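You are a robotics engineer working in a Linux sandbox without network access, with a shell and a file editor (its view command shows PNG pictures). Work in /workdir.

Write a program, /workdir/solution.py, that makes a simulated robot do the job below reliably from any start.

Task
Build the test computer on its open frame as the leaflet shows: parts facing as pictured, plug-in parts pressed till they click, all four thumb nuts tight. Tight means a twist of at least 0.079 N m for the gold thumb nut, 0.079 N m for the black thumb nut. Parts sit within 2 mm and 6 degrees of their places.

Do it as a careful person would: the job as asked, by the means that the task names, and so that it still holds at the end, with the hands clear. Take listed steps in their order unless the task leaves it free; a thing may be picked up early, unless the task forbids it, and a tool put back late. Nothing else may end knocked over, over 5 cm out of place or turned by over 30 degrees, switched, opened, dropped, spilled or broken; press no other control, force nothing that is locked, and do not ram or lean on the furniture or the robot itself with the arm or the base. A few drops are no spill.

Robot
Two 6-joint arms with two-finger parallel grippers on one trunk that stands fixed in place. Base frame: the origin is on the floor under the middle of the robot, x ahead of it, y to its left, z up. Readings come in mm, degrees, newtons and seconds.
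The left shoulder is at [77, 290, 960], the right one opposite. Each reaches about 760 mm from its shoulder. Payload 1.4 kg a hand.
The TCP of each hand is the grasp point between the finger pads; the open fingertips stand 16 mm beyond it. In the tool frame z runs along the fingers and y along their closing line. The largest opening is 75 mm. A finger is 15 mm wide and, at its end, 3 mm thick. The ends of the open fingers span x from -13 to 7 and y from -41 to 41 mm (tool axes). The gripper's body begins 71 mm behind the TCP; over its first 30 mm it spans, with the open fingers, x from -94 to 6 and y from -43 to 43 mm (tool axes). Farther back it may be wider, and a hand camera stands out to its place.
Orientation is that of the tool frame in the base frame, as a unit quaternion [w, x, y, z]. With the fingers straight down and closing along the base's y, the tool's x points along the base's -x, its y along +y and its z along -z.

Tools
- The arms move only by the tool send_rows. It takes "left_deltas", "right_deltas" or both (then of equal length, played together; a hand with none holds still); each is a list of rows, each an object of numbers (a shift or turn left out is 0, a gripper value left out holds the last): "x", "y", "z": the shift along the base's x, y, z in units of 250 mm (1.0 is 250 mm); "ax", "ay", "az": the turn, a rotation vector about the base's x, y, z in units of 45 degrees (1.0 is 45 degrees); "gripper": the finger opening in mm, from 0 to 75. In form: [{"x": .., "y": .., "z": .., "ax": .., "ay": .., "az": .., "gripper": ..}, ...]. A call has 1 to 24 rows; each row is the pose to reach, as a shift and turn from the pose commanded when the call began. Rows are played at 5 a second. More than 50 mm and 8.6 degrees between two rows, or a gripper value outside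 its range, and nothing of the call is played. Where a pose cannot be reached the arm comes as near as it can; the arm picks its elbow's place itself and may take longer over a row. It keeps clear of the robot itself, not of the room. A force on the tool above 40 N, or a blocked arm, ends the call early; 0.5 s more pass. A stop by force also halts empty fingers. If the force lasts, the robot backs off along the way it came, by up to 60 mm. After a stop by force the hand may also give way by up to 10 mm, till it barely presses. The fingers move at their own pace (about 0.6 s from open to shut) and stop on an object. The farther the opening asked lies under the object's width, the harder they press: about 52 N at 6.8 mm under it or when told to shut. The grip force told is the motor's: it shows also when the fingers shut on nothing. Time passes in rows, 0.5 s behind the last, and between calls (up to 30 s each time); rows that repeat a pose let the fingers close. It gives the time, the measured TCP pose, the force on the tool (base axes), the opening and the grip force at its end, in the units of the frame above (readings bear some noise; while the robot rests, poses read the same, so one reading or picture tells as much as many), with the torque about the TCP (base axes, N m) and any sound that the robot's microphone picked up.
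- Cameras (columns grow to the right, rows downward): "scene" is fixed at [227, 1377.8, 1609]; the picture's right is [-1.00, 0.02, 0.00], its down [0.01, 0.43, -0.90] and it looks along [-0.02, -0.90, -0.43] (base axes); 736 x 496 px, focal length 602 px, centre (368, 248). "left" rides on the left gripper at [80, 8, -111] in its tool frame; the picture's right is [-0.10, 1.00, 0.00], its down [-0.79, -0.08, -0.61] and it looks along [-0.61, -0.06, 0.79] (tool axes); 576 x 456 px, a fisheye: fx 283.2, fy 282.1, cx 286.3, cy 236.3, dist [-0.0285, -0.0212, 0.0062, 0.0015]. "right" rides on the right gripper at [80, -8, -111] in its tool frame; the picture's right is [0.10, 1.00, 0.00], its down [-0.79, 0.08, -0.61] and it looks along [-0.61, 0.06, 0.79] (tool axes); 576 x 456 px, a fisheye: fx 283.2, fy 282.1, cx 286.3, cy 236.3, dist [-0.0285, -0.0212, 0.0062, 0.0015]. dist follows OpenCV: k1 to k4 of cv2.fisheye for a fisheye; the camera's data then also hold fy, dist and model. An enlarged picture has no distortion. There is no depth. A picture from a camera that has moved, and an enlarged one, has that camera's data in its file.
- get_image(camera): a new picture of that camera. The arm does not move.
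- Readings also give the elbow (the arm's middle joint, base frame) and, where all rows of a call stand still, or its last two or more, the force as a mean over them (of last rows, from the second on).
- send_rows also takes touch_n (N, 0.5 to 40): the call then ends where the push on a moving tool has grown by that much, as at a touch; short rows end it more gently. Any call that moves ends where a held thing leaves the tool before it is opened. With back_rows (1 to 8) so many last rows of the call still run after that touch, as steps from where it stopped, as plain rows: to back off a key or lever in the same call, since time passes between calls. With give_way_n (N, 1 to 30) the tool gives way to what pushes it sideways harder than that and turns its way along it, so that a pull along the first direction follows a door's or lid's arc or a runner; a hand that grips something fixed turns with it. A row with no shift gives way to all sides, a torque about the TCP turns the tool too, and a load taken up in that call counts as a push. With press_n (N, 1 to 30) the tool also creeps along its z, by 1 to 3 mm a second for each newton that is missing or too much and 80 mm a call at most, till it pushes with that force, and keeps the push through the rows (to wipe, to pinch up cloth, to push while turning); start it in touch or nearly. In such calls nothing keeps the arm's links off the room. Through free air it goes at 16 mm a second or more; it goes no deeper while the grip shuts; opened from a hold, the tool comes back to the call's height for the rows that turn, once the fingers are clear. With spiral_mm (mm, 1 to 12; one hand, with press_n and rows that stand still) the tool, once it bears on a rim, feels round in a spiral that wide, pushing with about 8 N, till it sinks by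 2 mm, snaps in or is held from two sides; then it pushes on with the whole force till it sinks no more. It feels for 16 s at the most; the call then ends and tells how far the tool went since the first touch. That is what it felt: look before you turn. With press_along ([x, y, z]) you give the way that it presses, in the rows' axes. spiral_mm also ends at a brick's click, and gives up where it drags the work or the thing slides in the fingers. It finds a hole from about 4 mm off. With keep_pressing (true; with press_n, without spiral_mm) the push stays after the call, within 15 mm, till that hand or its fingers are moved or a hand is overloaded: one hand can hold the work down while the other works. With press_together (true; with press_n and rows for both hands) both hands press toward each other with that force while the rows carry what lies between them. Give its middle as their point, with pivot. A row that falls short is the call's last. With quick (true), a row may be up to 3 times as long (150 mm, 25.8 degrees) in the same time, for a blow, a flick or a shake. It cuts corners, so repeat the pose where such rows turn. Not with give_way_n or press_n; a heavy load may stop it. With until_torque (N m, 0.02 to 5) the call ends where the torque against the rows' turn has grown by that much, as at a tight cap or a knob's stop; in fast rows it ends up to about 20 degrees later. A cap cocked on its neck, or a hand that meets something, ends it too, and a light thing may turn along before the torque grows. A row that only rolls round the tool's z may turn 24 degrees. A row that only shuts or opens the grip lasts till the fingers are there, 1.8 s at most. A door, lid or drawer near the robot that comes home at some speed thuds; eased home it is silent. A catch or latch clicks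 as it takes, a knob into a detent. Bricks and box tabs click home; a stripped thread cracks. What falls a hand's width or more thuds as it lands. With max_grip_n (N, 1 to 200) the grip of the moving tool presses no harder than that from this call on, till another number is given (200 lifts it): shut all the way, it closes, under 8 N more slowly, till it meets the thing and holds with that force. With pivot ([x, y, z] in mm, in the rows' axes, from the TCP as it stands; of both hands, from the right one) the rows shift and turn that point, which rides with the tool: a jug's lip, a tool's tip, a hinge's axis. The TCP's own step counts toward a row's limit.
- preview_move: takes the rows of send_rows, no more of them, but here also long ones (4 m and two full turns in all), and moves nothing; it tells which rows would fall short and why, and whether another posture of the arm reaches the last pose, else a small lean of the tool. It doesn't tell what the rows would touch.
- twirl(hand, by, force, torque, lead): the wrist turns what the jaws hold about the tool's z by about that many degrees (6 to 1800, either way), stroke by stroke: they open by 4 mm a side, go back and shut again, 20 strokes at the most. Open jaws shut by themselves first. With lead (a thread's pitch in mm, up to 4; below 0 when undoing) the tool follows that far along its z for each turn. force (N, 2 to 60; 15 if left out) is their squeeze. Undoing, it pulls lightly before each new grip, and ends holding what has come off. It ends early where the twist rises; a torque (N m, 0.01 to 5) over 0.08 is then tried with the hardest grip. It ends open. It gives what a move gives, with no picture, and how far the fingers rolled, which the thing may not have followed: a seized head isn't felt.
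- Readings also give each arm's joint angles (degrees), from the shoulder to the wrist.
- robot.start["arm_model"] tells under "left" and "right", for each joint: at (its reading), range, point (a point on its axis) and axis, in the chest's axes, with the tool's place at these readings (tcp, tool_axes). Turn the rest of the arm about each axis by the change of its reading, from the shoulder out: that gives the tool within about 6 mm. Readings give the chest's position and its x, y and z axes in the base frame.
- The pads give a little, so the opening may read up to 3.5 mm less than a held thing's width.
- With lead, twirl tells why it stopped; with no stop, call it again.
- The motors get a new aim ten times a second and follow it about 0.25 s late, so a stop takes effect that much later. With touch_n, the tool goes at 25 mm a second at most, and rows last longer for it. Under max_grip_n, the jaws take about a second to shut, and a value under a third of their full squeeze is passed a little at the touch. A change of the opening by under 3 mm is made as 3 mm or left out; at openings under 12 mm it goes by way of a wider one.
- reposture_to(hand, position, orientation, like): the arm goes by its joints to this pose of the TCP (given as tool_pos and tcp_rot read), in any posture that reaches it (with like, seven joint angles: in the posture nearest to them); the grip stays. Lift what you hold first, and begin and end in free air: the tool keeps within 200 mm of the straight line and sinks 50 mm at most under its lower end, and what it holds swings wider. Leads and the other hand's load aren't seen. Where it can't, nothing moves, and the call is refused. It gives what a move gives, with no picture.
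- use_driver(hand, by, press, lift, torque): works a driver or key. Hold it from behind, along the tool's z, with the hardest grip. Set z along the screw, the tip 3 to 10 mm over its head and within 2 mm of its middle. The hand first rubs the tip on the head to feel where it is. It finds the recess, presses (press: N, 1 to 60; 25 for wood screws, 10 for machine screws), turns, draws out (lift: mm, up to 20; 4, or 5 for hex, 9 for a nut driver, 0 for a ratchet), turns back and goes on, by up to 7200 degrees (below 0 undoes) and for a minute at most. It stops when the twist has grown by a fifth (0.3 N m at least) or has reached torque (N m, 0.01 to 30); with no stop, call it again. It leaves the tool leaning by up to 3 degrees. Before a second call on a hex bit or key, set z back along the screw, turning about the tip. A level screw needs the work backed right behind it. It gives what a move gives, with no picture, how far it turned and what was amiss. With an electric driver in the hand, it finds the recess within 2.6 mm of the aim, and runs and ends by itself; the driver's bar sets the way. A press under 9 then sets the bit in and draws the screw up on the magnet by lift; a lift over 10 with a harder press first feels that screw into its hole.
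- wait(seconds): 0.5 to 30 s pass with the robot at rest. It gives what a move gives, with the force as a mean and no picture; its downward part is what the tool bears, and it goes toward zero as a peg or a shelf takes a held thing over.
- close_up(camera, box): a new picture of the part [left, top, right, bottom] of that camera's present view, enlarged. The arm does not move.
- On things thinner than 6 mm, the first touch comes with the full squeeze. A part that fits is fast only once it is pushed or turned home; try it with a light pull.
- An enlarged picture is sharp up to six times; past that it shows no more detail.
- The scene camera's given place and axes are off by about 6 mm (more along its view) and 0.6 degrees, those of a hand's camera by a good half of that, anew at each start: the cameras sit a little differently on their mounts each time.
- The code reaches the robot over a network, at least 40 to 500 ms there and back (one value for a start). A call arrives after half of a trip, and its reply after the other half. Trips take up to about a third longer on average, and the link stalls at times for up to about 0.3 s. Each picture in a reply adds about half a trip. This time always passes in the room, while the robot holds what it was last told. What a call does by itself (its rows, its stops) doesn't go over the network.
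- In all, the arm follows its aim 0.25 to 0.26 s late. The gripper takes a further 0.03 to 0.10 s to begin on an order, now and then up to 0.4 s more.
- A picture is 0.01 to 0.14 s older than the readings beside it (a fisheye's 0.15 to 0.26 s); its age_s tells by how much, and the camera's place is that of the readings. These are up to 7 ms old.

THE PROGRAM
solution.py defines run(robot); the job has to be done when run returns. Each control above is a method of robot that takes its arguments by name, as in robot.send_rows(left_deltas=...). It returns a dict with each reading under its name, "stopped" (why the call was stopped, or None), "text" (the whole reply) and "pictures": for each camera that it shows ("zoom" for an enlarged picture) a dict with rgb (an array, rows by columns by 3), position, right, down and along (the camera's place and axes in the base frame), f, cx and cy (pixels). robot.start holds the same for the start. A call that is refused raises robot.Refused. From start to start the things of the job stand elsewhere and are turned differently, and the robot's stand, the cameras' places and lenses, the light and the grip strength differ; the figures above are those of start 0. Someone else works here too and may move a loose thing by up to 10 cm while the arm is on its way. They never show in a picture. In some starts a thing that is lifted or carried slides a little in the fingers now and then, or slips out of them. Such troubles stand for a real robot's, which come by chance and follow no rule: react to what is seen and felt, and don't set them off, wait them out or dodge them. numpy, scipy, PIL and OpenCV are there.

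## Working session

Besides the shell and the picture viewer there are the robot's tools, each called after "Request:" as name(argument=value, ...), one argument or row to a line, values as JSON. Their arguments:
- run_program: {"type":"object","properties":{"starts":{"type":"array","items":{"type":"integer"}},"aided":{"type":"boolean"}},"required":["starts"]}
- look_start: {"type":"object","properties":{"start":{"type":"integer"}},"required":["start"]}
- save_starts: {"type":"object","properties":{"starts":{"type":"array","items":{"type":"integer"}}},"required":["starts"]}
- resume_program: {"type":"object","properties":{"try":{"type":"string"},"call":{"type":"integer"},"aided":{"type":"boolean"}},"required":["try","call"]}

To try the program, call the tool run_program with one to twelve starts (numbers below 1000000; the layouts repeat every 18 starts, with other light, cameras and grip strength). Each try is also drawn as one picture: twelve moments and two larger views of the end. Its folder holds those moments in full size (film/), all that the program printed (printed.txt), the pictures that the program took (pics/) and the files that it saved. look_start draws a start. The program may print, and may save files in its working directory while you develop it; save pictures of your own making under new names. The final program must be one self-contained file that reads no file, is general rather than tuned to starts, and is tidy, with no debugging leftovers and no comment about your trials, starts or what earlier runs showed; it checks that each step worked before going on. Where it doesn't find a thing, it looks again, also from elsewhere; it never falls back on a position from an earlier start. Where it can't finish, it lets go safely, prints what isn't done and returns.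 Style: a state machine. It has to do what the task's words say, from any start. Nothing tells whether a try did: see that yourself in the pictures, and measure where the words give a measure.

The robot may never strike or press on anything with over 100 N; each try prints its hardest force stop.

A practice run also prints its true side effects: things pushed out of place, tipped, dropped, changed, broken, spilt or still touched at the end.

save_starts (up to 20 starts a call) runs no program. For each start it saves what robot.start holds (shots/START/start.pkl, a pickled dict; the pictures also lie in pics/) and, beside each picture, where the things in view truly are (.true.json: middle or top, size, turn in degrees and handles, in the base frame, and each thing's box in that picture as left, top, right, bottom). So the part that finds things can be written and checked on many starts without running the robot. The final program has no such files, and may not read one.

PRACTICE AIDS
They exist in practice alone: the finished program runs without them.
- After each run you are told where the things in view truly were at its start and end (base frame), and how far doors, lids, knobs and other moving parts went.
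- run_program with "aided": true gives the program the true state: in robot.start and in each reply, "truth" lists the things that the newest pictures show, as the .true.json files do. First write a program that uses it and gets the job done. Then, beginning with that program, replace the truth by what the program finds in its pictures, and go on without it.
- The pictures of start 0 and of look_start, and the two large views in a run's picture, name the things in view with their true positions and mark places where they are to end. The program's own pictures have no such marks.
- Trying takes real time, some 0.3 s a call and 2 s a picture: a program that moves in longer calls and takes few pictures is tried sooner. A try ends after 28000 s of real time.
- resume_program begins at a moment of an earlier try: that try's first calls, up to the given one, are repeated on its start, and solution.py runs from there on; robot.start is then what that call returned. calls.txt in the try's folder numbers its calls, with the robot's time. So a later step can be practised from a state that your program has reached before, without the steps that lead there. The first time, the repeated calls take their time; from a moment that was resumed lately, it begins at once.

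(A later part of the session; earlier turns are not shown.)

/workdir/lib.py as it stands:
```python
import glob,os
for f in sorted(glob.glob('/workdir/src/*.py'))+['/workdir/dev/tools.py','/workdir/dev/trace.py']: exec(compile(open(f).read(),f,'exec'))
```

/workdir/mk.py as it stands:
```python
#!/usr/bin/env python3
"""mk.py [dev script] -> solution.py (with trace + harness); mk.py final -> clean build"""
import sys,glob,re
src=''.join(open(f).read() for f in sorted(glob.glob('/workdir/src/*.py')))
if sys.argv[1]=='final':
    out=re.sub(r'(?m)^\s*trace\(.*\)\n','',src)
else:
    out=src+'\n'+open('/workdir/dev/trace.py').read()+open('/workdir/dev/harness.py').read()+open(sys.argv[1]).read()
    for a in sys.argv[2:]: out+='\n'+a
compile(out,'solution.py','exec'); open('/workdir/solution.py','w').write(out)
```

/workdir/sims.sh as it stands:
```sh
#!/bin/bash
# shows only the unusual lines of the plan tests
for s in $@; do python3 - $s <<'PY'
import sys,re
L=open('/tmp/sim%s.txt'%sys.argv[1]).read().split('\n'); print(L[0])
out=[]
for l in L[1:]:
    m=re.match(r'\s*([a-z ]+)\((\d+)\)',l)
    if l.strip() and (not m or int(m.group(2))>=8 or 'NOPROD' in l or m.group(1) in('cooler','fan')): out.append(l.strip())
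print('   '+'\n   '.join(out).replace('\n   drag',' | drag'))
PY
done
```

```bash
cd /workdir && export OMP_NUM_THREADS=1 && (for s in 3 8; do python3 dev/sim.py $s > /tmp/sim$s.txt 2>&1; done &  for s in 9 2; do python3 dev/sim.py $s > /tmp/sim$s.txt 2>&1; done; wait) ; sleep 5; ./sims.sh 3 8 9 2 | cut -c1-220
```

```text
L3 63s frame@[481. 148.]
   contact frame(10): pick w18 l22/113 SEAT l0/80 gap7
   power module(13): pick w8 r30/121 SEAT r30/48 gap7 18N prod l0/62o17=31N
   memory(8): pick w7 l30/46 SEAT l30/102 gap7 32N prod l0/80o46=36N
   memory(11): pick w7 l30/58 SEAT l30/107 gap3 27N prod l0/87o46=37N
   cooler(19): pick w37 r2/58 over r68/120 -> w36 l66/84 SEAT l0/69 gap7 30N prod l5/64o0=30N | drag fan [   3. -117.] o54 r0/101 | drag fan [ 40. -15.] o54 r0/104 tip@-167,-654 h90 flip-90 r20/80
   fan(19): pick w25 r0/93 over r63/99 -> w25 l51/99 SEAT l0/80 gap7 32N prod l5/77o0=33N | drag button [-43.  -5.] o0 l55/53
   button(20): pick w16 l45/58 down@450,420 l21 l-24/73
   drive(12): pick w7 r30/80 SEAT r30/60 gap7 17N prod l15/55o0=23N
   card(45): pick w17 r45/88 over r-76/93 -> w17 l69/110 over l66/105 -> w17 r-57/102 over r58/112 -> w17 l-60/87 SEAT l0/61 gap7 32N prod l0/75o50=32N
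L8 53s frame@[488.  12.]
   drag gold nut [-73.   3.] o0 l55/46
   gold nut(20): pick w14 l45/63 SEAT l45/68 gap7 stroke240 tilt0
   processor(11): pick w40 l15/96 SEAT l15/46 gap5
   contact frame(9): pick w18 l15/96 SEAT l15/60 gap7
   heat sink(12): pick w20 r30/128 SEAT r30/57 gap7 18N prod l5/64o0=30N
   black nut(22): pick w14 r15/66 down@440,-140 l21 r-6/82
   black nut(8): pick w14 l30/61 SEAT l30/83 gap7 stroke230 tilt10 | drag black nut [-60.  29.] o0 l55/35
   black nut(18): pick w14 l45/53 SEAT l45/74 gap7 stroke160 tilt20
   cooler(26): pick w37 r28/99 over r-56/84 -> w36 l76/133 SEAT l-15/68 gap7 17N prod l20/50o0=21N
   fan(12): pick w25 r30/54 SEAT r30/60 gap7 20N prod l15/53o0=25N
   button(12): pick w16 l30/120 SEAT l30/68 gap7 19N prod r0/73o0=33N
   card(17): pick w17 r30/90 SEAT r30/46 gap7 15N prod l5/59o0=29N
L9 101s frame@[501.  75.]
   button(8): pick w16 l0/67 down@490,409 l90 l0/76 draw65 draw65 draw35
   mainboard(8): pick w27 l15/54 SEAT l15/70 gap7
   gold nut(11): pick w14 l30/115 SEAT l30/56 gap7 stroke130 tilt40
   processor(8): pick w40 l15/96 SEAT l15/62 gap5
   heat sink(11): pick w20 l30/120 SEAT l30/69 gap3 17N prod l10/51o0=19N
   black nut(8): pick w14 l30/88 SEAT l30/66 gap7 stroke130 tilt30
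   power module(17): pick w8 r15/104 down@439,-70 l0 r15/84
   memory(23): pick w7 r45/90 SEAT r45/57 gap3 13N prod l5/54o0=26N
   memory(27): pick w7 r45/93 SEAT r45/48 gap3 12N prod l5/59o0=27N
   cooler(46): pick w37 l60/35 over l-62/91 -> w36 r-61/79 SEAT r45/66 gap7 15N prod l15/54o0=23N
   shove fan at [  5.  50. -16.] by [ 32. -20.] turn 0 r-45/66 c-26 | drag fan [ 10. -30.] o20 r45/53
   shove fan at [  4.   6. -53.] by [  0. -20.] turn 0 r45/46 c-14 | drag fan [ -5. -35.] o20 r45/52 | drag fan [-30. -30.] o20 r45/65 | drag fan [-45. -15.] o0 r-30/51 | drag fan [-125.    0.] o0 r-30/60 | drag fan [-10
   fan(34): pick w25 r45/150 over r46/85 -> w25 l56/83 SEAT l45/107 gap7 13N prod l10/52o0=26N
   button(21): pick w16 l-15/65 down@450,320 l21 l54/149
   drive(22): pick w7 r60/126 over r36/80 -> w7 l-45/70 SEAT l-15/58 gap7 34N prod l5/70o0=34N
   card(83): pick w17 r45/90 over r-76/93 -> w17 l-69/111 over l73/97 -> w17 r-71/94 SEAT r60/35 gap7 13N prod l20/50o0=15N
L2 41s frame@[482.  -2.]
   processor(12): pick w40 l15/96 SEAT l15/44 gap5
   contact frame(9): pick w18 l15/96 SEAT l15/60 gap7 | drag black nut [-50.  37.] o0 l61/48
   black nut(18): pick w14 l45/52 SEAT l45/85 gap7 stroke230 tilt10
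   cooler(27): pick w37 r28/93 over r-56/84 -> w36 l76/133 SEAT l-15/68 gap7 17N prod l25/52o30=20N
   fan(12): pick w25 r30/54 SEAT r30/65 gap7 21N prod l20/51o0=26N
   button(12): pick w16 l30/97 SEAT l30/64 gap7 19N prod r0/77o0=34N
   card(14): pick w17 r30/90 SEAT r30/56 gap7 15N prod l5/58o0=29N
```

```bash
cd /workdir && cat src/j_job.py
```

```text
# ------------------------------------------------------------------- the job

class Job:
    """The build as a state machine. Each state is a method that gives the name of the next one."""

    PATIENCE, PRESSES = 12, 6

    def __init__(self, robot):
        self.robot, self.scene = robot, Scene(robot)
        self.skills = Skills(self.scene)
        self.planner, self.arms = self.skills.planner, self.scene.arms
        self.steps = seats(self.scene.computer)
        self.goal = self.thing = self.move = self.hand = self.berth = self.failed = None
        self.pulls, self.lookouts, self.coaxings, self.examinations, self.start_afresh = 8, -1, 0, 0, False
        self.state, self.troubles, self.searches = "survey", 0, 0
        self.shunned, self.set_aside, self.pressed_again = [], [], []

    def advance(self):
        try:
            self.state = getattr(self, self.state)()
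        except Exception as trouble:
            print(f"Trouble in '{self.state}': {trouble}")
            trace("why", trouble, (Trouble, self.robot.Refused))
            self.troubles, self.failed = self.troubles + 1, self.state
            self.state = "recover" if self.troubles < self.PATIENCE else "finish"

    def survey(self):
        for arm in self.arms:
            self.skills.park(arm)
        for arm, outlook in itertools.product(self.arms, OUTLOOKS):
            self.skills.look_from(arm, outlook, first=True)
        return "choose"

    def choose(self):
        """Takes up the next step of the leaflet, once the frame stands within easy reach."""
        if self.loosened():
            return "press_again"
        if not self.steps:
            return "finish"
        self.goal = self.steps[0]
        if self.scene.computer.local is None or (self.searches < 3 and self.strays()):
            return "search"
        if self.lookouts < 2 * len(NOOKS) - 1 and len(self.scene.placed()) < len(self.scene.things):
            return "search"
        if any(arm.load and (self.start_afresh or not self.pulls and arm.load.name != self.goal.name) for arm in self.arms):
            self.goal = Aside(None)
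            return self.decide([])
        self.start_afresh = False
        if self.pulls:
            return "arrange"
        things = [thing for thing in self.scene.named(self.goal.name) if thing.local is not None]
        for thing in things:
            if thing.hand is None and not (thing.certain or lies_flat(thing) or self.examinations > 6):
                self.thing = thing
                return "examine"
            if thing.hand is None and gap(thing.pose, self.skills.place(self.goal))[0] < 9 + self.goal.rim * self.goal.plugged:
                self.thing = thing
                if self.goal.screwed or self.goal.fast:
                    return "accept" if self.goal.fast else "tighten"
                self.goal.align(thing)
                across, heights = self.skills.miss(thing, self.goal)
                if self.goal.plugged and self.goal.holds(norm(across), *heights) and self.goal.presses < self.PRESSES:
                    return "press"
        return self.decide(things) if things else "search"

    def unclicked(self):
        """How many of the fitted plug-in parts have not clicked, or have popped out again."""
        return sum(seat.plugged for seat in self.scene.fitted) - self.scene.ear.clicks

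    def loosened(self):
        """Whether a fitted part has popped out and the hands are free to see to it."""
        free = self.scene.computer.local is not None and not any(arm.load for arm in self.arms)
        return free and self.scene.ear.popped is not None and self.unclicked() > 0 and len(self.pressed_again) < 10

    def strays(self):
        """The things that have gone missing since they were seen."""
        return [thing for thing in self.scene.things if thing.local is None and thing.last is not None]

    def decide(self, things):
        """Plans for the one of some things that is easiest to bring to the goal."""
        held = [arm.load for arm in self.arms if arm.load is not None]
        moves = [(self.planner.plan(thing, self.goal, self.shunned), thing) for thing in held or things]
        self.move, self.thing = min(moves, key=lambda entry: entry[0].cost if entry[0] else np.inf)
        trace("choose", self.thing.name, *((self.move.action, self.move.arm.side, self.move.cost, self.move.opening, (self.move.place @ self.move.grasp)[:3, 2], self.move.place[:3, 3]) if self.move else ()))
        return self.move.action if self.move else "shed" if held else "coax"

    def arrange(self):
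        """Clears the way for the frame and plans the next pull at it."""
        computer = self.scene.computer
        self.berth = self.planner.berth() if self.berth is None else self.berth
        lane = self.planner.lane(self.berth, 22.0)
        things = [thing for thing in self.scene.placed() if thing is not computer and self.scene.is_loose(thing)
                  and lane.distance(apply(thing.pose, thing.shape.corners)).min() <= (-22.0 if thing.shape.radius > 40 else 0.0)]
        if self.planner.remoteness(computer.pose, self.berth) > (25.0 if self.berth[0, 3] < 460 else 12.0) or any(arm.load for arm in self.arms):
            if things and self.troubles < 3 or any(arm.load for arm in self.arms):
                self.goal = Aside(Relief([(lane, pose()), *self.planner.reserved()]))
                return self.decide(things)
            self.move = self.planner.pull(self.berth)
            trace("pull", gap(computer.pose, self.berth), *((self.move.arm.side, self.move.shift, self.move.grasp[:3, 3]) if self.move else ()))
            if self.move is not None:
                self.pulls -= 1
                return "draw"
        self.pulls = 0
        return "choose"

    def draw(self):
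        self.skills.draw(self.move)
        return "choose"

    def search(self):
        """Looks round for what is missing: first where a thing was last, then from another place each time."""
        self.searches += 1
        if self.searches > 44:
            raise Trouble(f"no {self.goal.name} is to be seen")
        if self.strays() and self.searches % 12 in (1, 2):
            self.skills.look_over(self.strays()[0], (0, 50, -50)[self.searches % 3])
        else:
            self.lookouts += 1
            rounds, k = divmod(self.lookouts // 2, len(NOOKS + OUTLOOKS))
            (x, y, z), yaw, pitch = (NOOKS + OUTLOOKS)[k]
            self.skills.look_from(self.arms[self.lookouts % 2], ((x, y - 25 * (rounds % 3), z), yaw + 15 * (rounds % 3), pitch))
        return "choose"

    def examine(self):
        """Finds out which way round the fan stands."""
        self.examinations += 1
        self.skills.examine(self.thing, (30, 0, -30)[self.examinations % 3])
        return "choose"

    def coax(self):
        """Plans for a thing that no grasp fits."""
        self.coaxings += 1
        self.move = Coaxer(self.planner).plan(self.thing) if self.thing.hand is None and self.coaxings < 40 else None
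        if self.move is None:
            return "make_room"
        trace("coax", self.thing.name, self.move.action, self.move.arm.side, self.move.cost, self.move.opening, self.move.shift, self.move.place[:3, 3])
        return self.move.action

    def make_room(self):
        """Sets aside the nearest part that hems a thing in."""
        def apart(other):
            return other.shape.distance(apply(inverse(other.pose) @ self.thing.pose, self.thing.shape.corners)).min()

        others = [other for other in self.scene.placed() if other not in (self.thing, self.scene.computer, *self.set_aside)]
        for other in sorted(others, key=apart) if self.thing.hand is None else ():
            self.move = self.planner.plan(other, Aside(None), self.shunned) if apart(other) < 45 else None
            if self.move is not None:
                self.thing = other
                self.set_aside.append(other)
                return "pick"
        raise Trouble(f"the {self.thing.name} cannot be got hold of")

    def drag(self):
        self.skills.drag(self.move, self.thing)
        return "choose"

    def shove(self):
        self.skills.shove(self.move, self.thing)
        return "choose"

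    def tip_up(self):
        self.skills.tip_up(self.move, self.thing)
        return "choose"

    def pick(self):
        self.skills.pick(self.move, self.thing)
        return "choose"

    def put_down(self):
        self.skills.put_down(self.move)
        return "choose"

    def shed(self):
        self.skills.shed(next(arm for arm in self.arms if arm.load))
        return "choose"

    def hand_over(self):
        self.skills.hand_over(self.move, self.thing)
        return "choose"

    def deliver(self):
        if isinstance(self.goal, Aside):
            return "put_down"
        self.goal.local, self.hand = inverse(self.scene.computer.pose) @ self.move.place, self.move.arm
        if self.goal.screwed:
            self.skills.fasten(self.move, self.goal)
            return "tighten"
        self.goal.presses = 0
        self.skills.fit(self.move, self.goal)
        return "check"

    def tighten(self):
        self.hand = self.skills.tighten(self.thing, self.goal)
        return "check"

    def check(self):
        """A part is done when it is seen in its place and, if it is to, has clicked or got tight."""
        seat = self.goal
        across, low, high = self.skills.inspect(self.hand, self.thing, seat)
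        if seat.plugged and not seat.fast and seat.holds(across, low, high) and seat.presses < self.PRESSES:
            weak = seat.forces and seat.hardest < max(seat.forces)
            if seat.name == "fan" and seat.presses == 2:
                self.thing.certain = False
                return "choose"
            return "refit" if weak and low > 4.0 and not seat.presses else "press"
        if not seat.fast and (across > 2.0 or high > min(2.0, 0.52 * seat.rim) or low + high > seat.rim):
            if across == np.inf:
                self.thing.forget()
            raise Trouble(f"the {self.thing.name} does not sit right")
        return "accept"

    def accept(self):
        self.skills.join(self.thing, self.steps.pop(0))
        self.troubles, self.searches, self.coaxings, self.shunned, self.set_aside = 0, 0, 0, [], []
        return "choose"

    def refit(self):
        self.goal.presses += 1
        self.move = self.planner.plan(self.thing, self.goal)
        if self.move is not None:
            self.hand = self.move.arm
            self.skills.refit(self.move, self.thing, self.goal)
        return "check" if self.thing.local is not None else "choose"

    def press(self):
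        if self.loosened():
            return "press_again"
        try:
            self.hand = self.skills.press(self.thing, self.goal)
        finally:
            self.goal.presses += 1
        return "check"

    def press_again(self):
        """Presses the fitted part that is most likely the one that has popped out."""
        def unlikeliness(seat):
            top = apply(self.skills.place(seat), self.scene.fitted[seat].kind.crown)
            return norm(top - self.scene.ear.popped) + 60.0 * self.pressed_again.count(seat)

        seat = min((seat for seat in self.scene.fitted if seat.plugged), key=unlikeliness)
        seat.presses = min(self.pressed_again.count(seat), 2)
        self.pressed_again.append(seat)
        self.skills.press_again(seat)
        if self.unclicked() <= 0:
            self.pressed_again = []
        return "choose"

    def recover(self):
        """Gets the hands clear and has the next try go another way."""
        if self.move is not None and self.failed in ("pick", "hand_over", "draw"):
            self.shunned.append((self.move.arm, self.move.grasp))
        for arm in self.arms:
            self.skills.get_clear(arm)
            with contextlib.suppress(self.robot.Refused):
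                arm.restate()
        self.start_afresh = self.troubles % 2 == 0
        if any(arm.load and not self.scene.look_at(arm, arm.load, SLIDING, SLIPPED, 0.33 + 0.12 * self.start_afresh) for arm in self.arms):
            return "shed"
        lying = self.thing is not None and self.thing.local is not None and self.thing.hand is None
        return "review" if lying and self.failed in ("pick", "drag", "shove", "tip_up", "make_room") else "choose"

    def review(self):
        """Looks what a mishap has done to a thing and its neighbours. A small thing that nothing fits is made out afresh."""
        self.scene.distrust(self.thing.middle)
        if self.failed == "make_room" and self.thing.shape.radius < 20:
            self.thing.forget()
        self.skills.look_over(self.thing, (0, 40, -40)[self.troubles % 3])
        stubborn = self.failed == "pick" and self.troubles % 3 == 0 and self.thing.local is not None
        return "coax" if stubborn and self.scene.is_loose(self.thing) else "choose"

    def finish(self):
        """Leaves the hands empty and clear of everything."""
        for arm in sorted(self.arms, key=lambda arm: arm.load is None):
                if self.steps:
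                    self.skills.get_clear(arm)
                if arm.load is not None:
                    self.skills.lay_down(arm)
                self.skills.park(arm)
        for step in self.steps:
            print(f"Not done: the {step.name}")
        if self.unclicked() > 0:
            print(f"Not done: {self.unclicked()} of the plug-in parts sit in their sockets but were not heard to click home")


def run(robot):
    job = Job(robot)
    while job.state is not None:
        job.advance()
```

```bash
cd /workdir && mkdir -p old/ctx29 && cp src/*.py old/ctx29/ && ./mk.py dev/go.py "OPT.update(patience=8,cap=6300)" && python3 -c "import ast;ast.parse(open('solution.py').read())" && wc -l solution.py; df -h /workdir | tail -1; du -sh runs
```

```text
4078 solution.py
/dev/vda        252G   15G   67G  18% /
13G	runs
```

Request:
run_program(
  starts=[110,111,114,115,116,120,124,125,108,109,121,117],
)

```text
start 110: the program ran to its end; ended at 2391 s after 1081 calls; force stops 3, the hardest at 48 N; side effects: none; picture: runs/066_start110/film.png
truly, at the start (base frame, mm): open test frame middle [622.0, 2.0, 756.0], turned -107.0 degrees; bare mainboard middle [615.0, 245.0, 776.0], turned -90.0 degrees; desktop processor middle [465.0, 305.0, 758.0], turned -90.0 degrees; contact frame middle [465.0, 215.0, 759.0], turned -90.0 degrees; gold thumb nut middle [474.0, 399.0, 747.0], turned 77.0 degrees; purple memory module middle [449.0, -260.0, 760.0], turned -90.0 degrees; gold thumb nut middle [433.0, -66.0, 747.0], turned -87.0 degrees; black thumb nut middle [409.0, 111.0, 747.0], turned 18.0 degrees; purple memory module middle [490.0, -260.0, 760.0], turned -90.0 degrees; chipset heat sink middle [461.0, -30.0, 749.0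], turned 79.0 degrees; start button module middle [434.0, 31.0, 748.0], turned -67.0 degrees; plug-in power module middle [470.0, -377.0, 763.0], turned -90.0 degrees; tower cooler middle [480.0, -462.0, 767.0], turned -88.0 degrees; cooler fan middle [552.0, -230.0, 784.0], turned -90.0 degrees; slim graphics card middle [615.0, -380.0, 783.0], turned -90.0 degrees; test drive middle [595.0, -323.0, 794.0], turned -90.0 degrees
truly, at the end (base frame, mm): open test frame middle [489.0, 6.0, 756.0], turned -89.0 degrees; bare mainboard middle [489.0, 27.0, 777.0], turned -89.0 degrees; contact frame middle [504.0, 15.0, 772.0], turned -89.0 degrees; gold thumb nut middle [411.0, -53.0, 770.0], turned -66.0 degrees; black thumb nut middle [775.0, 181.0, 747.0], turned 156.0 degrees; purple memory module middle [426.0, 26.0, 781.0], turned -90.0 degrees; gold thumb nut middle [409.0, 103.0, 770.0], turned -140.0 degrees; purple memory module middle [445.0, 26.0, 781.0], turned -89.0 degrees; chipset heat sink middle [475.0, 80.0, 774.0], turned -179.0 degrees; start button module middle [428.0, -93.0, 762.0], turned 90.0 degrees; plug-in power module middle [486.0, -49.0, 784.0], turned -90.0 degrees; tower cooler middle [489.0, 15.0, 824.0], turned -89.0 degrees; cooler fan middle [471.0, 14.0, 840.0], turned -89.0 degrees; slim graphics card middle [504.0, 110.0, 804.0], turned -89.0 degrees; test drive middle [525.0, -94.0, 803.0], turned -89.0 degrees; yellow power lead middle [628.0, -570.0, 743.0]
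0 meas card          ok  q0.63 s0.71 c0.56 n275 su1.2 tw[-0.2 -0.  -0.2  0.1 -0.2 -0. ] @[500.  126.3 774.7]
311 meas frame         ok  q0.56 s0.52 c0.60 n93 su1.3 tw[-0.4  0.5 -0.  -0.   0.  -0. ] @[486.7  29.  740.6]
312 meas card          ok  q0.56 s0.53 c0.59 n718 su0.8 tw[ 0.3 -0.4  0.2 -0.2  0.2  0. ] @[500.2 125.9 774.9]
hover [-1.8   1.68] 11.08 11.3 [-0.13  0.24 -0.62  0.43  0.24  0.02]
hover [-0.12  0.53] 12.41 12.54 [-0.03  0.27 -0.49  0.37  0.02 -0.05]
lower [-0.39  0.87] [5.3  5.44] [-0.6 -0.2 -2.2] 
lower [0.15 0.57] [1.91 2.26] [-0.4 -0.2 -0.7] 
bear 6.0 [-1.23  0.46] [0.87 1.29] [-1.  -0.1  3.6] 
bear 12.0 [-3.1  -1.53] [-1.26 -0.15] [ 0.6 -1.1  9.4] 
bear 15.68 [-3.98 -2.52] [-2.76 -1.33] [ 0.7  0.4 14.2] 
== checkpoint 1057 check card t=2343 real=3498
swinging [ 0.02 -0.2   0.43 -0.26  0.03 -0.04]
313 meas frame         ok  q0.54 s0.54 c0.53 n233 su1.1 tw[-0.7  0.2 -0.  -0.   0.1  0.1] @[486.2  28.6 740.5]
314 meas card          ok  q0.49 s0.53 c0.45 n609 su2.4 tw[-0.7  4.  -2.2 -6.7 -1.7 -0.4] @[502.3 124.2 765.6]
315 meas frame         ok  q0.59 s0.57 c0.61 n104 su2.0 tw[ 0.5  0.2  0.4 -0.1 -0.   0. ] @[487.6  28.6 741. ]
316 meas card          ok  q0.54 s0.55 c0.53 n634 su1.4 tw[ 0.2  0.1  0.4 -0.   0.1  0. ] @[502.1 124.4 766.1]
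inspect [ 0.12 -0.62] 0.99 3.39
== checkpoint 1061 press card t=2344 real=3505
317 meas frame         ok  q0.64 s0.64 c0.64 n184 su1.9 tw[-0.   1.2 -0.6  0.1 -0.1  0. ] @[487.2  29.9 739.9]
318 meas card          ok  q0.50 s0.56 c0.45 n573 su0.9 tw[ 0.1  0.2  0.   0.  -0.   0.1] @[502.1 124.8 766. ]
press 14.0 1.59 [0.32 1.6  2.2 ] [-0.02 -0.48  0.46] [-1.7  3.2 12.8] 
press 21.0 1.58 [-0.15  1.58  1.85] [ 0.23 -0.41  0.4 ] [-2.5  3.5 21.4] 
press 27.0 1.98 [-2.48  1.94 -0.54] [ 0.48 -0.19  0.33] [-2.7  4.6 27.1] 
press 30.43 2.61 [-3.99  2.56 -5.2 ] [0.74 0.19 0.35] [-3.2  4.8 29.4] 
   #1075 send_rows ['heard: snap'] stopped in row 2 (left hand): the force on the tool passed its limit at 48 N (the readings are from after the stop); the commanded pose is now the measured one []
== checkpoint 1078 check card t=2385 real=3560
319 meas frame         ok  q0.63 s0.60 c0.66 n187 su2.7 tw[-0.8 -1.8  0.  -0.2 -0.  -0.2] @[486.2  26.8 740.6]
320 meas card          ok  q0.47 s0.54 c0.41 n603 su0.9 tw[ 0.2 -0.1  0.9 -0.1  0.  -0.1] @[501.9 124.7 764.6]
inspect [ 0.19 -0.1 ] 0.66 0.71
== checkpoint 1080 accept card t=2386 real=3563
== checkpoint 1080 finish card t=2386 real=3563
END calls 1081 t 2391.4 real 3566 cpu 340

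start 111: the program ran to its end; ended at 2340 s after 1077 calls; force stops 1, the hardest at 40 N; side effects: none; picture: runs/066_start111/film.png
truly, at the start (base frame, mm): open test frame middle [595.0, 135.0, 756.0], turned -90.0 degrees; bare mainboard middle [615.0, 395.0, 776.0], turned -90.0 degrees; desktop processor middle [465.0, 455.0, 758.0], turned -90.0 degrees; contact frame middle [482.0, 361.0, 758.0], turned -87.0 degrees; gold thumb nut middle [419.0, 259.0, 747.0], turned -172.0 degrees; black thumb nut middle [475.0, 539.0, 747.0], turned -17.0 degrees; purple memory module middle [449.0, -110.0, 760.0], turned -90.0 degrees; gold thumb nut middle [407.0, 345.0, 747.0], turned 113.0 degrees; black thumb nut middle [456.0, 192.0, 747.0], turned -5.0 degrees; purple memory module middle [490.0, -110.0, 760.0], turned -90.0 degrees; chipset heat sink middle [456.0, 107.0, 749.0], turned -180.0 degrees; start button module middle [748.0, 275.0, 748.0], turned -97.0 degrees; plug-in power module middle [470.0, -227.0, 763.0], turned -90.0 degrees; tower cooler middle [547.0, -327.0, 767.0], turned 19.0 degrees; cooler fan middle [397.0, -178.0, 754.0], turned 84.0 degrees; slim graphics card middle [615.0, -230.0, 783.0], turned -90.0 degrees
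truly, at the end (base frame, mm): open test frame middle [488.0, 149.0, 756.0], turned -91.0 degrees; bare mainboard middle [488.0, 168.0, 777.0], turned -91.0 degrees; desktop processor middle [504.0, 156.0, 768.0], turned -91.0 degrees; contact frame middle [503.0, 156.0, 772.0], turned -91.0 degrees; gold thumb nut middle [408.0, 92.0, 770.0], turned 138.0 degrees; black thumb nut middle [505.0, 198.0, 783.0], turned -177.0 degrees; purple memory module middle [444.0, 170.0, 781.0], turned -91.0 degrees; gold thumb nut middle [412.0, 248.0, 770.0], turned 67.0 degrees; black thumb nut middle [503.0, 114.0, 783.0], turned 14.0 degrees; purple memory module middle [425.0, 170.0, 781.0], turned -91.0 degrees; chipset heat sink middle [476.0, 222.0, 774.0], turned -92.0 degrees; start button module middle [423.0, 51.0, 762.0], turned 89.0 degrees; plug-in power module middle [482.0, 93.0, 784.0], turned -91.0 degrees; tower cooler middle [488.0, 156.0, 824.0], turned -91.0 degrees; cooler fan middle [470.0, 157.0, 840.0], turned -91.0 degrees; slim graphics card middle [506.0, 252.0, 804.0], turned -91.0 degrees
.3 -0.4  3.2] 
bear 12.0 [-0.04  0.39] [-0.76 -0.34] [-0.4  0.6  7.3] 
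bear 18.0 [ 0.03 -0.09] [-2.71 -2.23] [ 1.8  0.1 16. ] 
bear 23.0 [-0.57  0.67] [-4.44 -3.75] [ 0.6  0.1 19.3] 
bear 27.0 [-1.96  0.3 ] [-6.82 -5.8 ] [ 1.8  0.3 23.3] 
witness None
291 meas frame         ok  q0.57 s0.58 c0.56 n210 su1.8 tw[-0.6 -0.6 -1.  -0.1  0.1 -0.1] @[462.7 154.8 739.3]
292 meas card          ok  q0.56 s0.63 c0.49 n387 su1.3 tw[-0.2  0.  -0.2 -0.1  0.1  0.2] @[481.7 251.5 765.2]
293 meas frame         ok  q0.58 s0.51 c0.64 n191 su0.9 tw[-0.  -0.3  0.1 -0.  -0.  -0.1] @[463.3 155.  740.4]
294 meas card          ok  q0.46 s0.64 c0.32 n152 su0.3 tw[-0.   0.1  0.3 -0.   0.1 -0. ] @[481.6 251.5 765.5]
in touch [-0.41  0.67] [1.82 2.3 ]
== checkpoint 1054 check card t=2294 real=3513
295 meas frame         ok  q0.55 s0.55 c0.56 n252 su2.0 tw[-0.1  0.8  0.9  0.1  0.1  0. ] @[463.1 156.2 741.2]
296 meas card          ok  q0.58 s0.67 c0.51 n340 su1.8 tw[-0.8  4.  -0.7 -6.2 -1.3 -0.1] @[481.9 250.8 766.6]
297 meas frame         ok  q0.56 s0.51 c0.62 n204 su0.6 tw[-0.  -0.1  0.1 -0.  -0.   0. ] @[463.3 155.3 740.4]
298 meas card          ok  q0.42 s0.50 c0.35 n171 su0.9 tw[ 0.  -0.  -0.5 -0.  -0.4  0. ] @[482.1 250.8 766.1]
inspect [ 0.23 -0.22] 1.34 4.18
== checkpoint 1057 press card t=2295 real=3519
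299 meas frame         ok  q0.68 s0.69 c0.67 n204 su0.9 tw[-1.1 -0.1  0.4 -0.   0.2  0. ] @[462.  155.3 740.7]
300 meas card          ok  q0.53 s0.60 c0.47 n618 su0.7 tw[ 0.  -0.1 -0.2 -0.1  0.1  0. ] @[482.  250.6 766. ]
press 14.0 0.21 [-1.58  0.24 -1.52] [-0.38  0.77  0.24] [ 1.5  2.2 12. ] 
press 21.0 -0.56 [-1.7  -0.52 -3.85] [-0.36  0.94  0.24] [ 1.5  1.6 17.7] 
press 27.0 -0.88 [-2.74 -0.82 -6.74] [-0.33  1.46  0.24] [ 1.5  2.5 24.2] 
press 31.0 -1.22 [-3.46 -1.14 -9.53] [-0.46  1.98  0.25] [ 2.5  3.1 28.1] 
press 32.12 -1.08 [ -4.25  -0.98 -12.76] [-0.53  2.41  0.26] [ 1.8  3.7 29.3] 
   #1071 send_rows ['heard: snap'] stopped in row 3 (left hand): the arm was blocked (hand on something outside); the commanded pose is now the measured one []
== checkpoint 1074 check card t=2334 real=3573
301 meas frame         ok  q0.63 s0.63 c0.63 n196 su2.1 tw[-0.7 -1.4  0.3 -0.2  0.1 -0.2] @[462.5 153.8 740.7]
302 meas card          ok  q0.51 s0.55 c0.47 n630 su1.5 tw[ 0.5 -0.3  1.3 -0.1  0.3 -0. ] @[482.1 250.5 764.7]
inspect [ 0.25 -0.22] 0.78 1.27
== checkpoint 1076 accept card t=2336 real=3576
== checkpoint 1076 finish card t=2336 real=3576
END calls 1077 t 2340.4 real 3579 cpu 295

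start 114: the program ran to its end; ended at 2044 s after 865 calls; force stops 0; side effects: none; picture: runs/066_start114/film.png
truly, at the start (base frame, mm): open test frame middle [495.0, 35.0, 756.0], turned -90.0 degrees; bare mainboard middle [515.0, 295.0, 776.0], turned -90.0 degrees; desktop processor middle [360.0, 358.0, 758.0], turned -92.0 degrees; contact frame middle [365.0, 260.0, 759.0], turned -90.0 degrees; black thumb nut middle [310.0, -27.0, 747.0], turned -75.0 degrees; purple memory module middle [349.0, -210.0, 760.0], turned -90.0 degrees; gold thumb nut middle [635.0, 197.0, 747.0], turned -111.0 degrees; black thumb nut middle [347.0, 7.0, 747.0], turned -97.0 degrees; purple memory module middle [390.0, -210.0, 760.0], turned -90.0 degrees; chipset heat sink middle [297.0, -230.0, 749.0], turned 53.0 degrees; start button module middle [308.0, -82.0, 748.0], turned 54.0 degrees; plug-in power module middle [370.0, -327.0, 763.0], turned -90.0 degrees; tower cooler middle [612.0, -171.0, 773.0], turned -138.0 degrees; cooler fan middle [534.0, -427.0, 752.0], turned -5.0 degrees; slim graphics card middle [515.0, -330.0, 783.0], turned -90.0 degrees; test drive middle [495.0, -273.0, 794.0], turned -90.0 degrees
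truly, at the end (base frame, mm): open test frame middle [461.0, 55.0, 756.0], turned -91.0 degrees; bare mainboard middle [461.0, 76.0, 777.0], turned -91.0 degrees; contact frame middle [477.0, 63.0, 772.0], turned -91.0 degrees; gold thumb nut middle [382.0, -1.0, 770.0], turned -4.0 degrees; black thumb nut middle [478.0, 105.0, 783.0], turned 13.0 degrees; purple memory module middle [398.0, 77.0, 781.0], turned -91.0 degrees; gold thumb nut middle [384.0, 155.0, 770.0], turned 161.0 degrees; black thumb nut middle [477.0, 21.0, 783.0], turned -101.0 degrees; purple memory module middle [417.0, 76.0, 781.0], turned -91.0 degrees; chipset heat sink middle [449.0, 129.0, 774.0], turned 89.0 degrees; start button module middle [397.0, -43.0, 762.0], turned 179.0 degrees; plug-in power module middle [456.0, 0.0, 784.0], turned -91.0 degrees; tower cooler middle [462.0, 64.0, 824.0], turned -91.0 degrees; cooler fan middle [443.0, 64.0, 840.0], turned -91.0 degrees; slim graphics card middle [479.0, 159.0, 804.0], turned -91.0 degrees; test drive middle [494.0, -46.0, 803.0], turned -91.0 degrees
.1] @[466.5 146.8 791.9]
240 meas frame         ok  q0.57 s0.48 c0.67 n210 su1.4 tw[-0.1  0.6 -0.2  0.1  0.   0. ] @[449.3  53.1 740.2]
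241 meas card          ok  q0.64 s0.70 c0.58 n163 su0.7 tw[-0.3 -0.  -0.  -0.  -0.  -0. ] @[465.7 147.7 776.7]
242 meas frame         ok  q0.53 s0.51 c0.55 n109 su1.0 tw[ 0.  -0.1  0.2 -0.1  0.  -0. ] @[449.4  52.2 740.5]
243 meas card          ok  q0.53 s0.45 c0.61 n624 su0.8 tw[ 0.5 -0.5 -0.4 -0.1 -0.   0.1] @[466.7 147.2 776.3]
hover [-0.85 -0.78] 13.02 13.2 [ 0.02  0.69 -0.96  0.43  0.42  0.18]
hover [-0.16  0.53] 13.06 13.34 [ 0.09  0.27 -0.19  0.07  0.35  0.03]
lower [1.19 0.1 ] [7.54 7.8 ] [-1.2  0.7 -0.4] 
bear 4.0 [-1.05 -0.26] [1.46 2.1 ] [ 0.8 -0.2  0.7] 
lower [0.73 0.4 ] [1.93 1.99] [ 0.4  0.  -1.3] 
bear 6.0 [-0.67 -0.14] [0.09 0.55] [ 1.  -0.1  3.8] 
bear 12.0 [-1.76 -1.66] [-2.53 -1.53] [-0.7 -1.  10.1] 
bear 13.55 [-2.38 -2.22] [-3.4 -2. ] [ 0.1 -0.6 11.6] 
== checkpoint 844 check card t=1998 real=3118
244 meas frame         ok  q0.56 s0.55 c0.57 n237 su1.2 tw[-0.2 -0.2  0.1 -0.2  0.1  0.2] @[449.2  52.  740.4]
245 meas card          ok  q0.55 s0.60 c0.51 n452 su2.3 tw[-1.   3.6 -2.  -6.  -2.1 -0.1] @[467.7 147.7 765.2]
246 meas frame         ok  q0.53 s0.50 c0.56 n101 su1.0 tw[ 0.   0.4 -0.   0.   0.  -0. ] @[449.5  52.9 740.3]
247 meas card          ok  q0.55 s0.54 c0.57 n630 su1.1 tw[ 0.1  0.   0.3 -0.1 -0.   0. ] @[467.6 147.8 765.7]
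inspect [ 0.23 -0.38] 0.41 3.91
== checkpoint 847 press card t=2000 real=3126
248 meas frame         ok  q0.59 s0.58 c0.60 n152 su1.2 tw[ 0.4  0.7  0.6  0.1 -0.1  0.1] @[449.9  53.2 740.9]
249 meas card          ok  q0.52 s0.51 c0.52 n609 su1.4 tw[ 0.  -0.1 -0.4 -0.2  0.   0.2] @[467.6 147.6 765.2]
press 14.0 -2.22 [-2.6  -2.17  0.29] [-0.48  0.98  0.17] [-1.2  2.8 11.1] 
press 21.0 -2.31 [-2.9  -2.26 -1.17] [-0.56  1.38  0.18] [ 0.3  2.8 18. ] 
press 27.0 -2.61 [-4.01 -2.54 -2.54] [-0.72  1.54  0.18] [-0.8  4.4 24.6] 
   #860 send_rows ['heard: snap'] None []
press 31.0 -2.82 [-5.09 -2.73 -5.89] [-0.65  2.1   0.19] [ 0.2  3.9 29.4] heard: snap
== checkpoint 862 check card t=2036 real=3184
250 meas frame         ok  q0.59 s0.60 c0.59 n136 su1.5 tw[-0.6 -1.   0.5 -0.2  0.  -0.2] @[448.9  51.3 740.9]
251 meas card          ok  q0.54 s0.54 c0.54 n639 su1.1 tw[ 0.1 -0.6 -0.1  0.3 -0.2  0.2] @[467.6 147.7 763.2]
inspect [ 0.22 -0.43] -0.21 0.14
== checkpoint 864 accept card t=2037 real=3187
== checkpoint 864 finish card t=2037 real=3187
END calls 865 t 2043.4 real 3191 cpu 201

start 115: the program ran to its end; ended at 2315 s after 1059 calls; force stops 2, the hardest at 43 N; side effects: none; picture: runs/066_start115/film.png
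truly, at the start (base frame, mm): open test frame middle [629.0, 186.0, 756.0], turned -81.0 degrees; bare mainboard middle [615.0, 445.0, 776.0], turned -90.0 degrees; desktop processor middle [465.0, 501.0, 758.0], turned -89.0 degrees; contact frame middle [474.0, 408.0, 759.0], turned -88.0 degrees; gold thumb nut middle [471.0, 283.0, 747.0], turned 124.0 degrees; black thumb nut middle [484.0, 239.0, 747.0], turned 176.0 degrees; purple memory module middle [449.0, -60.0, 760.0], turned -90.0 degrees; gold thumb nut middle [392.0, 433.0, 747.0], turned -131.0 degrees; black thumb nut middle [440.0, 205.0, 747.0], turned -49.0 degrees; purple memory module middle [490.0, -60.0, 760.0], turned -90.0 degrees; chipset heat sink middle [412.0, 83.0, 749.0], turned 3.0 degrees; start button module middle [414.0, -208.0, 748.0], turned 95.0 degrees; plug-in power module middle [470.0, -176.0, 763.0], turned -90.0 degrees; tower cooler middle [579.0, -35.0, 774.0], turned -103.0 degrees; cooler fan middle [524.0, -262.0, 755.0], turned -127.0 degrees; slim graphics card middle [615.0, -180.0, 783.0], turned -90.0 degrees
truly, at the end (base frame, mm): open test frame middle [486.0, 203.0, 756.0], turned -86.0 degrees; bare mainboard middle [485.0, 224.0, 777.0], turned -86.0 degrees; contact frame middle [502.0, 212.0, 772.0], turned -86.0 degrees; gold thumb nut middle [412.0, 140.0, 770.0], turned 144.0 degrees; purple memory module middle [441.0, 221.0, 781.0], turned -86.0 degrees; gold thumb nut middle [401.0, 295.0, 770.0], turned 122.0 degrees; black thumb nut middle [499.0, 255.0, 783.0], turned 54.0 degrees; purple memory module middle [422.0, 219.0, 781.0], turned -86.0 degrees; start button module middle [431.0, 100.0, 762.0], turned -176.0 degrees; plug-in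 power module middle [486.0, 148.0, 784.0], turned -86.0 degrees; tower cooler middle [486.0, 212.0, 824.0], turned -86.0 degrees; cooler fan middle [468.0, 210.0, 840.0], turned -86.0 degrees; slim graphics card middle [495.0, 308.0, 804.0], turned -86.0 degrees; test drive middle [528.0, 105.0, 803.0], turned -85.0 degrees; yellow power lead middle [628.0, -370.0, 743.0]
[0.24 0.77] [ 0.  -0.1  9.1] 
bear 18.0 [0.93 2.14] [-1.02 -0.3 ] [ 0.  -0.4 15.7] 
bear 23.0 [0.86 2.44] [-1.81 -1.08] [ 0.5 -0.7 21.4] 
bear 27.0 [0.76 1.61] [-2.77 -1.53] [-0.8  0.5 24.1] 
witness [ 50.83  63.96  33.4   57.69  85.45 -10.17]
275 meas frame         ok  q0.55 s0.52 c0.58 n245 su1.9 tw[ 0.4  1.2 -0.3  0.1 -0.   0.1] @[482.2 211.5 740. ]
276 meas card          ok  q0.57 s0.65 c0.49 n474 su0.6 tw[-0.  -0.1  0.1 -0.2  0.   0. ] @[491.7 307.2 764.7]
swinging [-0.1  -0.75  1.54 -0.98 -0.14  0.02]
277 meas frame         ok  q0.50 s0.54 c0.47 n166 su1.3 tw[ 0.3  0.5 -0.1 -0.1 -0.2  0.1] @[482.4 210.7 740.3]
278 meas card          ok  q0.40 s0.66 c0.24 n156 su0.7 tw[-0.2  0.1  0.8  0.1  0.5 -0.1] @[491.3 307.7 765.4]
in touch [-0.15  0.66] [1.77 2.39]
== checkpoint 1037 check card t=2269 real=3544
279 meas frame         ok  q0.51 s0.50 c0.52 n255 su0.9 tw[-0.4  0.1  0.5 -0.   0.1  0. ] @[481.3 210.4 740.9]
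280 meas card          ok  q0.57 s0.66 c0.50 n355 su2.0 tw[-1.3  3.8 -1.4 -6.1 -2.1 -0.3] @[491.6 307.  765.9]
281 meas frame         ok  q0.51 s0.54 c0.47 n176 su0.8 tw[ 0.2 -0.  -0.1 -0.  -0.  -0. ] @[482.1 210.4 740.3]
282 meas card          ok  q0.32 s0.51 c0.20 n187 su0.5 tw[ 0.1 -0.  -0.2 -0.1 -0.  -0. ] @[491.7 307.  765.8]
inspect [ 0.08 -0.45] 1.09 3.76
== checkpoint 1040 press card t=2270 real=3550
283 meas frame         ok  q0.58 s0.59 c0.56 n164 su0.4 tw[-0.1  0.1 -0.2  0.   0.  -0.1] @[481.7 210.5 740.2]
284 meas card          ok  q0.52 s0.52 c0.51 n575 su1.6 tw[ 0.2 -0.3 -0.7 -0.2  0.1  0.1] @[491.8 306.6 765.1]
press 14.0 -0.14 [-1.68 -0.25  1.6 ] [-0.45 -0.93  0.29] [ 0.   1.8 13. ] 
press 21.0 -0.49 [-2.23 -0.64  0.41] [-0.53 -1.17  0.29] [-0.3  2.4 20.2] 
press 27.0 -0.48 [-4.83 -0.81 -2.19] [-0.61 -0.94  0.28] [-0.3  3.1 25.6] 
press 29.12 -0.25 [-6.58 -0.7  -6.56] [-0.61 -1.1   0.28] [-0.5  3.8 26.3] 
   #1053 send_rows ['heard: snap'] stopped in row 2 (left hand): the force on the tool passed its limit at 43 N (the readings are from after the stop); the commanded pose is now the measured one []
== checkpoint 1056 check card t=2308 real=3604
285 meas frame         ok  q0.59 s0.60 c0.58 n128 su1.1 tw[ 0.  -0.6  0.1 -0.1 -0.1 -0.2] @[482.  209.7 740.4]
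286 meas card          ok  q0.54 s0.56 c0.53 n560 su0.9 tw[ 0.3 -0.6  0.1  0.4 -0.  -0. ] @[491.9 306.9 763.3]
inspect [ 0.19 -0.22] 0.09 0.13
== checkpoint 1058 accept card t=2310 real=3607
== checkpoint 1058 finish card t=2310 real=3607
END calls 1059 t 2315.1 real 3611 cpu 262

start 116: the program ran to its end; ended at 2345 s after 1043 calls; force stops 1, the hardest at 42 N; side effects: none; picture: runs/066_start116/film.png
truly, at the start (base frame, mm): open test frame middle [586.0, -5.0, 756.0], turned -90.0 degrees; bare mainboard middle [615.0, 245.0, 776.0], turned -90.0 degrees; desktop processor middle [465.0, 305.0, 758.0], turned -90.0 degrees; contact frame middle [465.0, 210.0, 759.0], turned -90.0 degrees; gold thumb nut middle [420.0, 29.0, 747.0], turned -152.0 degrees; black thumb nut middle [435.0, -71.0, 747.0], turned 46.0 degrees; purple memory module middle [449.0, -260.0, 760.0], turned -90.0 degrees; purple memory module middle [490.0, -260.0, 760.0], turned -90.0 degrees; chipset heat sink middle [396.0, -382.0, 749.0], turned 22.0 degrees; start button module middle [425.0, -13.0, 748.0], turned -114.0 degrees; plug-in power module middle [470.0, -377.0, 763.0], turned -90.0 degrees; tower cooler middle [451.0, -472.0, 767.0], turned -77.0 degrees; cooler fan middle [552.0, -230.0, 784.0], turned -90.0 degrees; slim graphics card middle [615.0, -380.0, 783.0], turned -90.0 degrees; test drive middle [595.0, -323.0, 794.0], turned -90.0 degrees
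truly, at the end (base frame, mm): open test frame middle [483.0, 4.0, 756.0], turned -88.0 degrees; bare mainboard middle [482.0, 24.0, 777.0], turned -88.0 degrees; contact frame middle [498.0, 12.0, 772.0], turned -88.0 degrees; gold thumb nut middle [401.0, 99.0, 770.0], turned -118.0 degrees; black thumb nut middle [497.0, 54.0, 783.0], turned 116.0 degrees; purple memory module middle [438.0, 22.0, 781.0], turned -88.0 degrees; gold thumb nut middle [407.0, -57.0, 770.0], turned -178.0 degrees; black thumb nut middle [500.0, -30.0, 783.0], turned -105.0 degrees; purple memory module middle [419.0, 21.0, 781.0], turned -88.0 degrees; chipset heat sink middle [467.0, 76.0, 774.0], turned -179.0 degrees; start button module middle [424.0, -97.0, 762.0], turned -178.0 degrees; plug-in power module middle [481.0, -52.0, 784.0], turned -88.0 degrees; tower cooler middle [483.0, 12.0, 824.0], turned -88.0 degrees; cooler fan middle [465.0, 11.0, 840.0], turned -88.0 degrees; slim graphics card middle [495.0, 108.0, 804.0], turned -88.0 degrees; test drive middle [521.0, -96.0, 803.0], turned -88.0 degrees
.2  0.   0.1  0.1 -0.4  0. ] @[495.1 101.3 773.4]
283 meas frame         ok  q0.57 s0.56 c0.58 n97 su1.4 tw[-0.   0.5 -0.1 -0.1 -0.   0. ] @[479.2   4.8 740.4]
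284 meas card          ok  q0.57 s0.53 c0.62 n704 su0.7 tw[ 0.2 -0.4  0.2 -0.1  0.2  0. ] @[495.3 100.9 773.5]
hover [3.1  0.21] 9.72 10.26 [ 0.62 -0.48  0.5   0.21  1.    0.18]
hover [ 0.72 -0.26] 8.23 9.61 [ 0.45 -0.84  1.26 -0.72  1.04  0.43]
lower [1.27 0.16] [8.07 8.45] [ 1.5  1.9 -1.1] 
bear 4.0 [-1.46  0.83] [0.7  2.83] [ 1.2  0.3 -0.2] 
lower [0.64 0.21] [1.67 2.74] [ 0.3  0.3 -1.6] 
bear 6.0 [-0.75  0.87] [-0.59  1.53] [-1.1  0.   4.9] 
bear 12.0 [-2.94  0.55] [-3.55 -0.4 ] [-0.8  0.3 12. ] 
bear 14.62 [-4.28 -0.98] [-5.99 -1.92] [-1.4 -0.7 13.7] 
== checkpoint 1018 check card t=2297 real=3577
swinging [ 0.08 -0.3   0.59 -0.42  0.13 -0.02]
285 meas frame         ok  q0.48 s0.49 c0.47 n242 su1.7 tw[-0.5  0.8  0.7 -0.   0.   0.2] @[478.7   5.2 741.1]
286 meas card          ok  q0.45 s0.51 c0.40 n616 su2.4 tw[-1.1  3.7 -2.4 -6.  -2.3 -0.3] @[492.4 100.6 765.1]
287 meas frame         ok  q0.58 s0.57 c0.59 n105 su1.4 tw[ 0.1  0.5  0.3 -0.  -0.1  0.1] @[479.4   5.  740.7]
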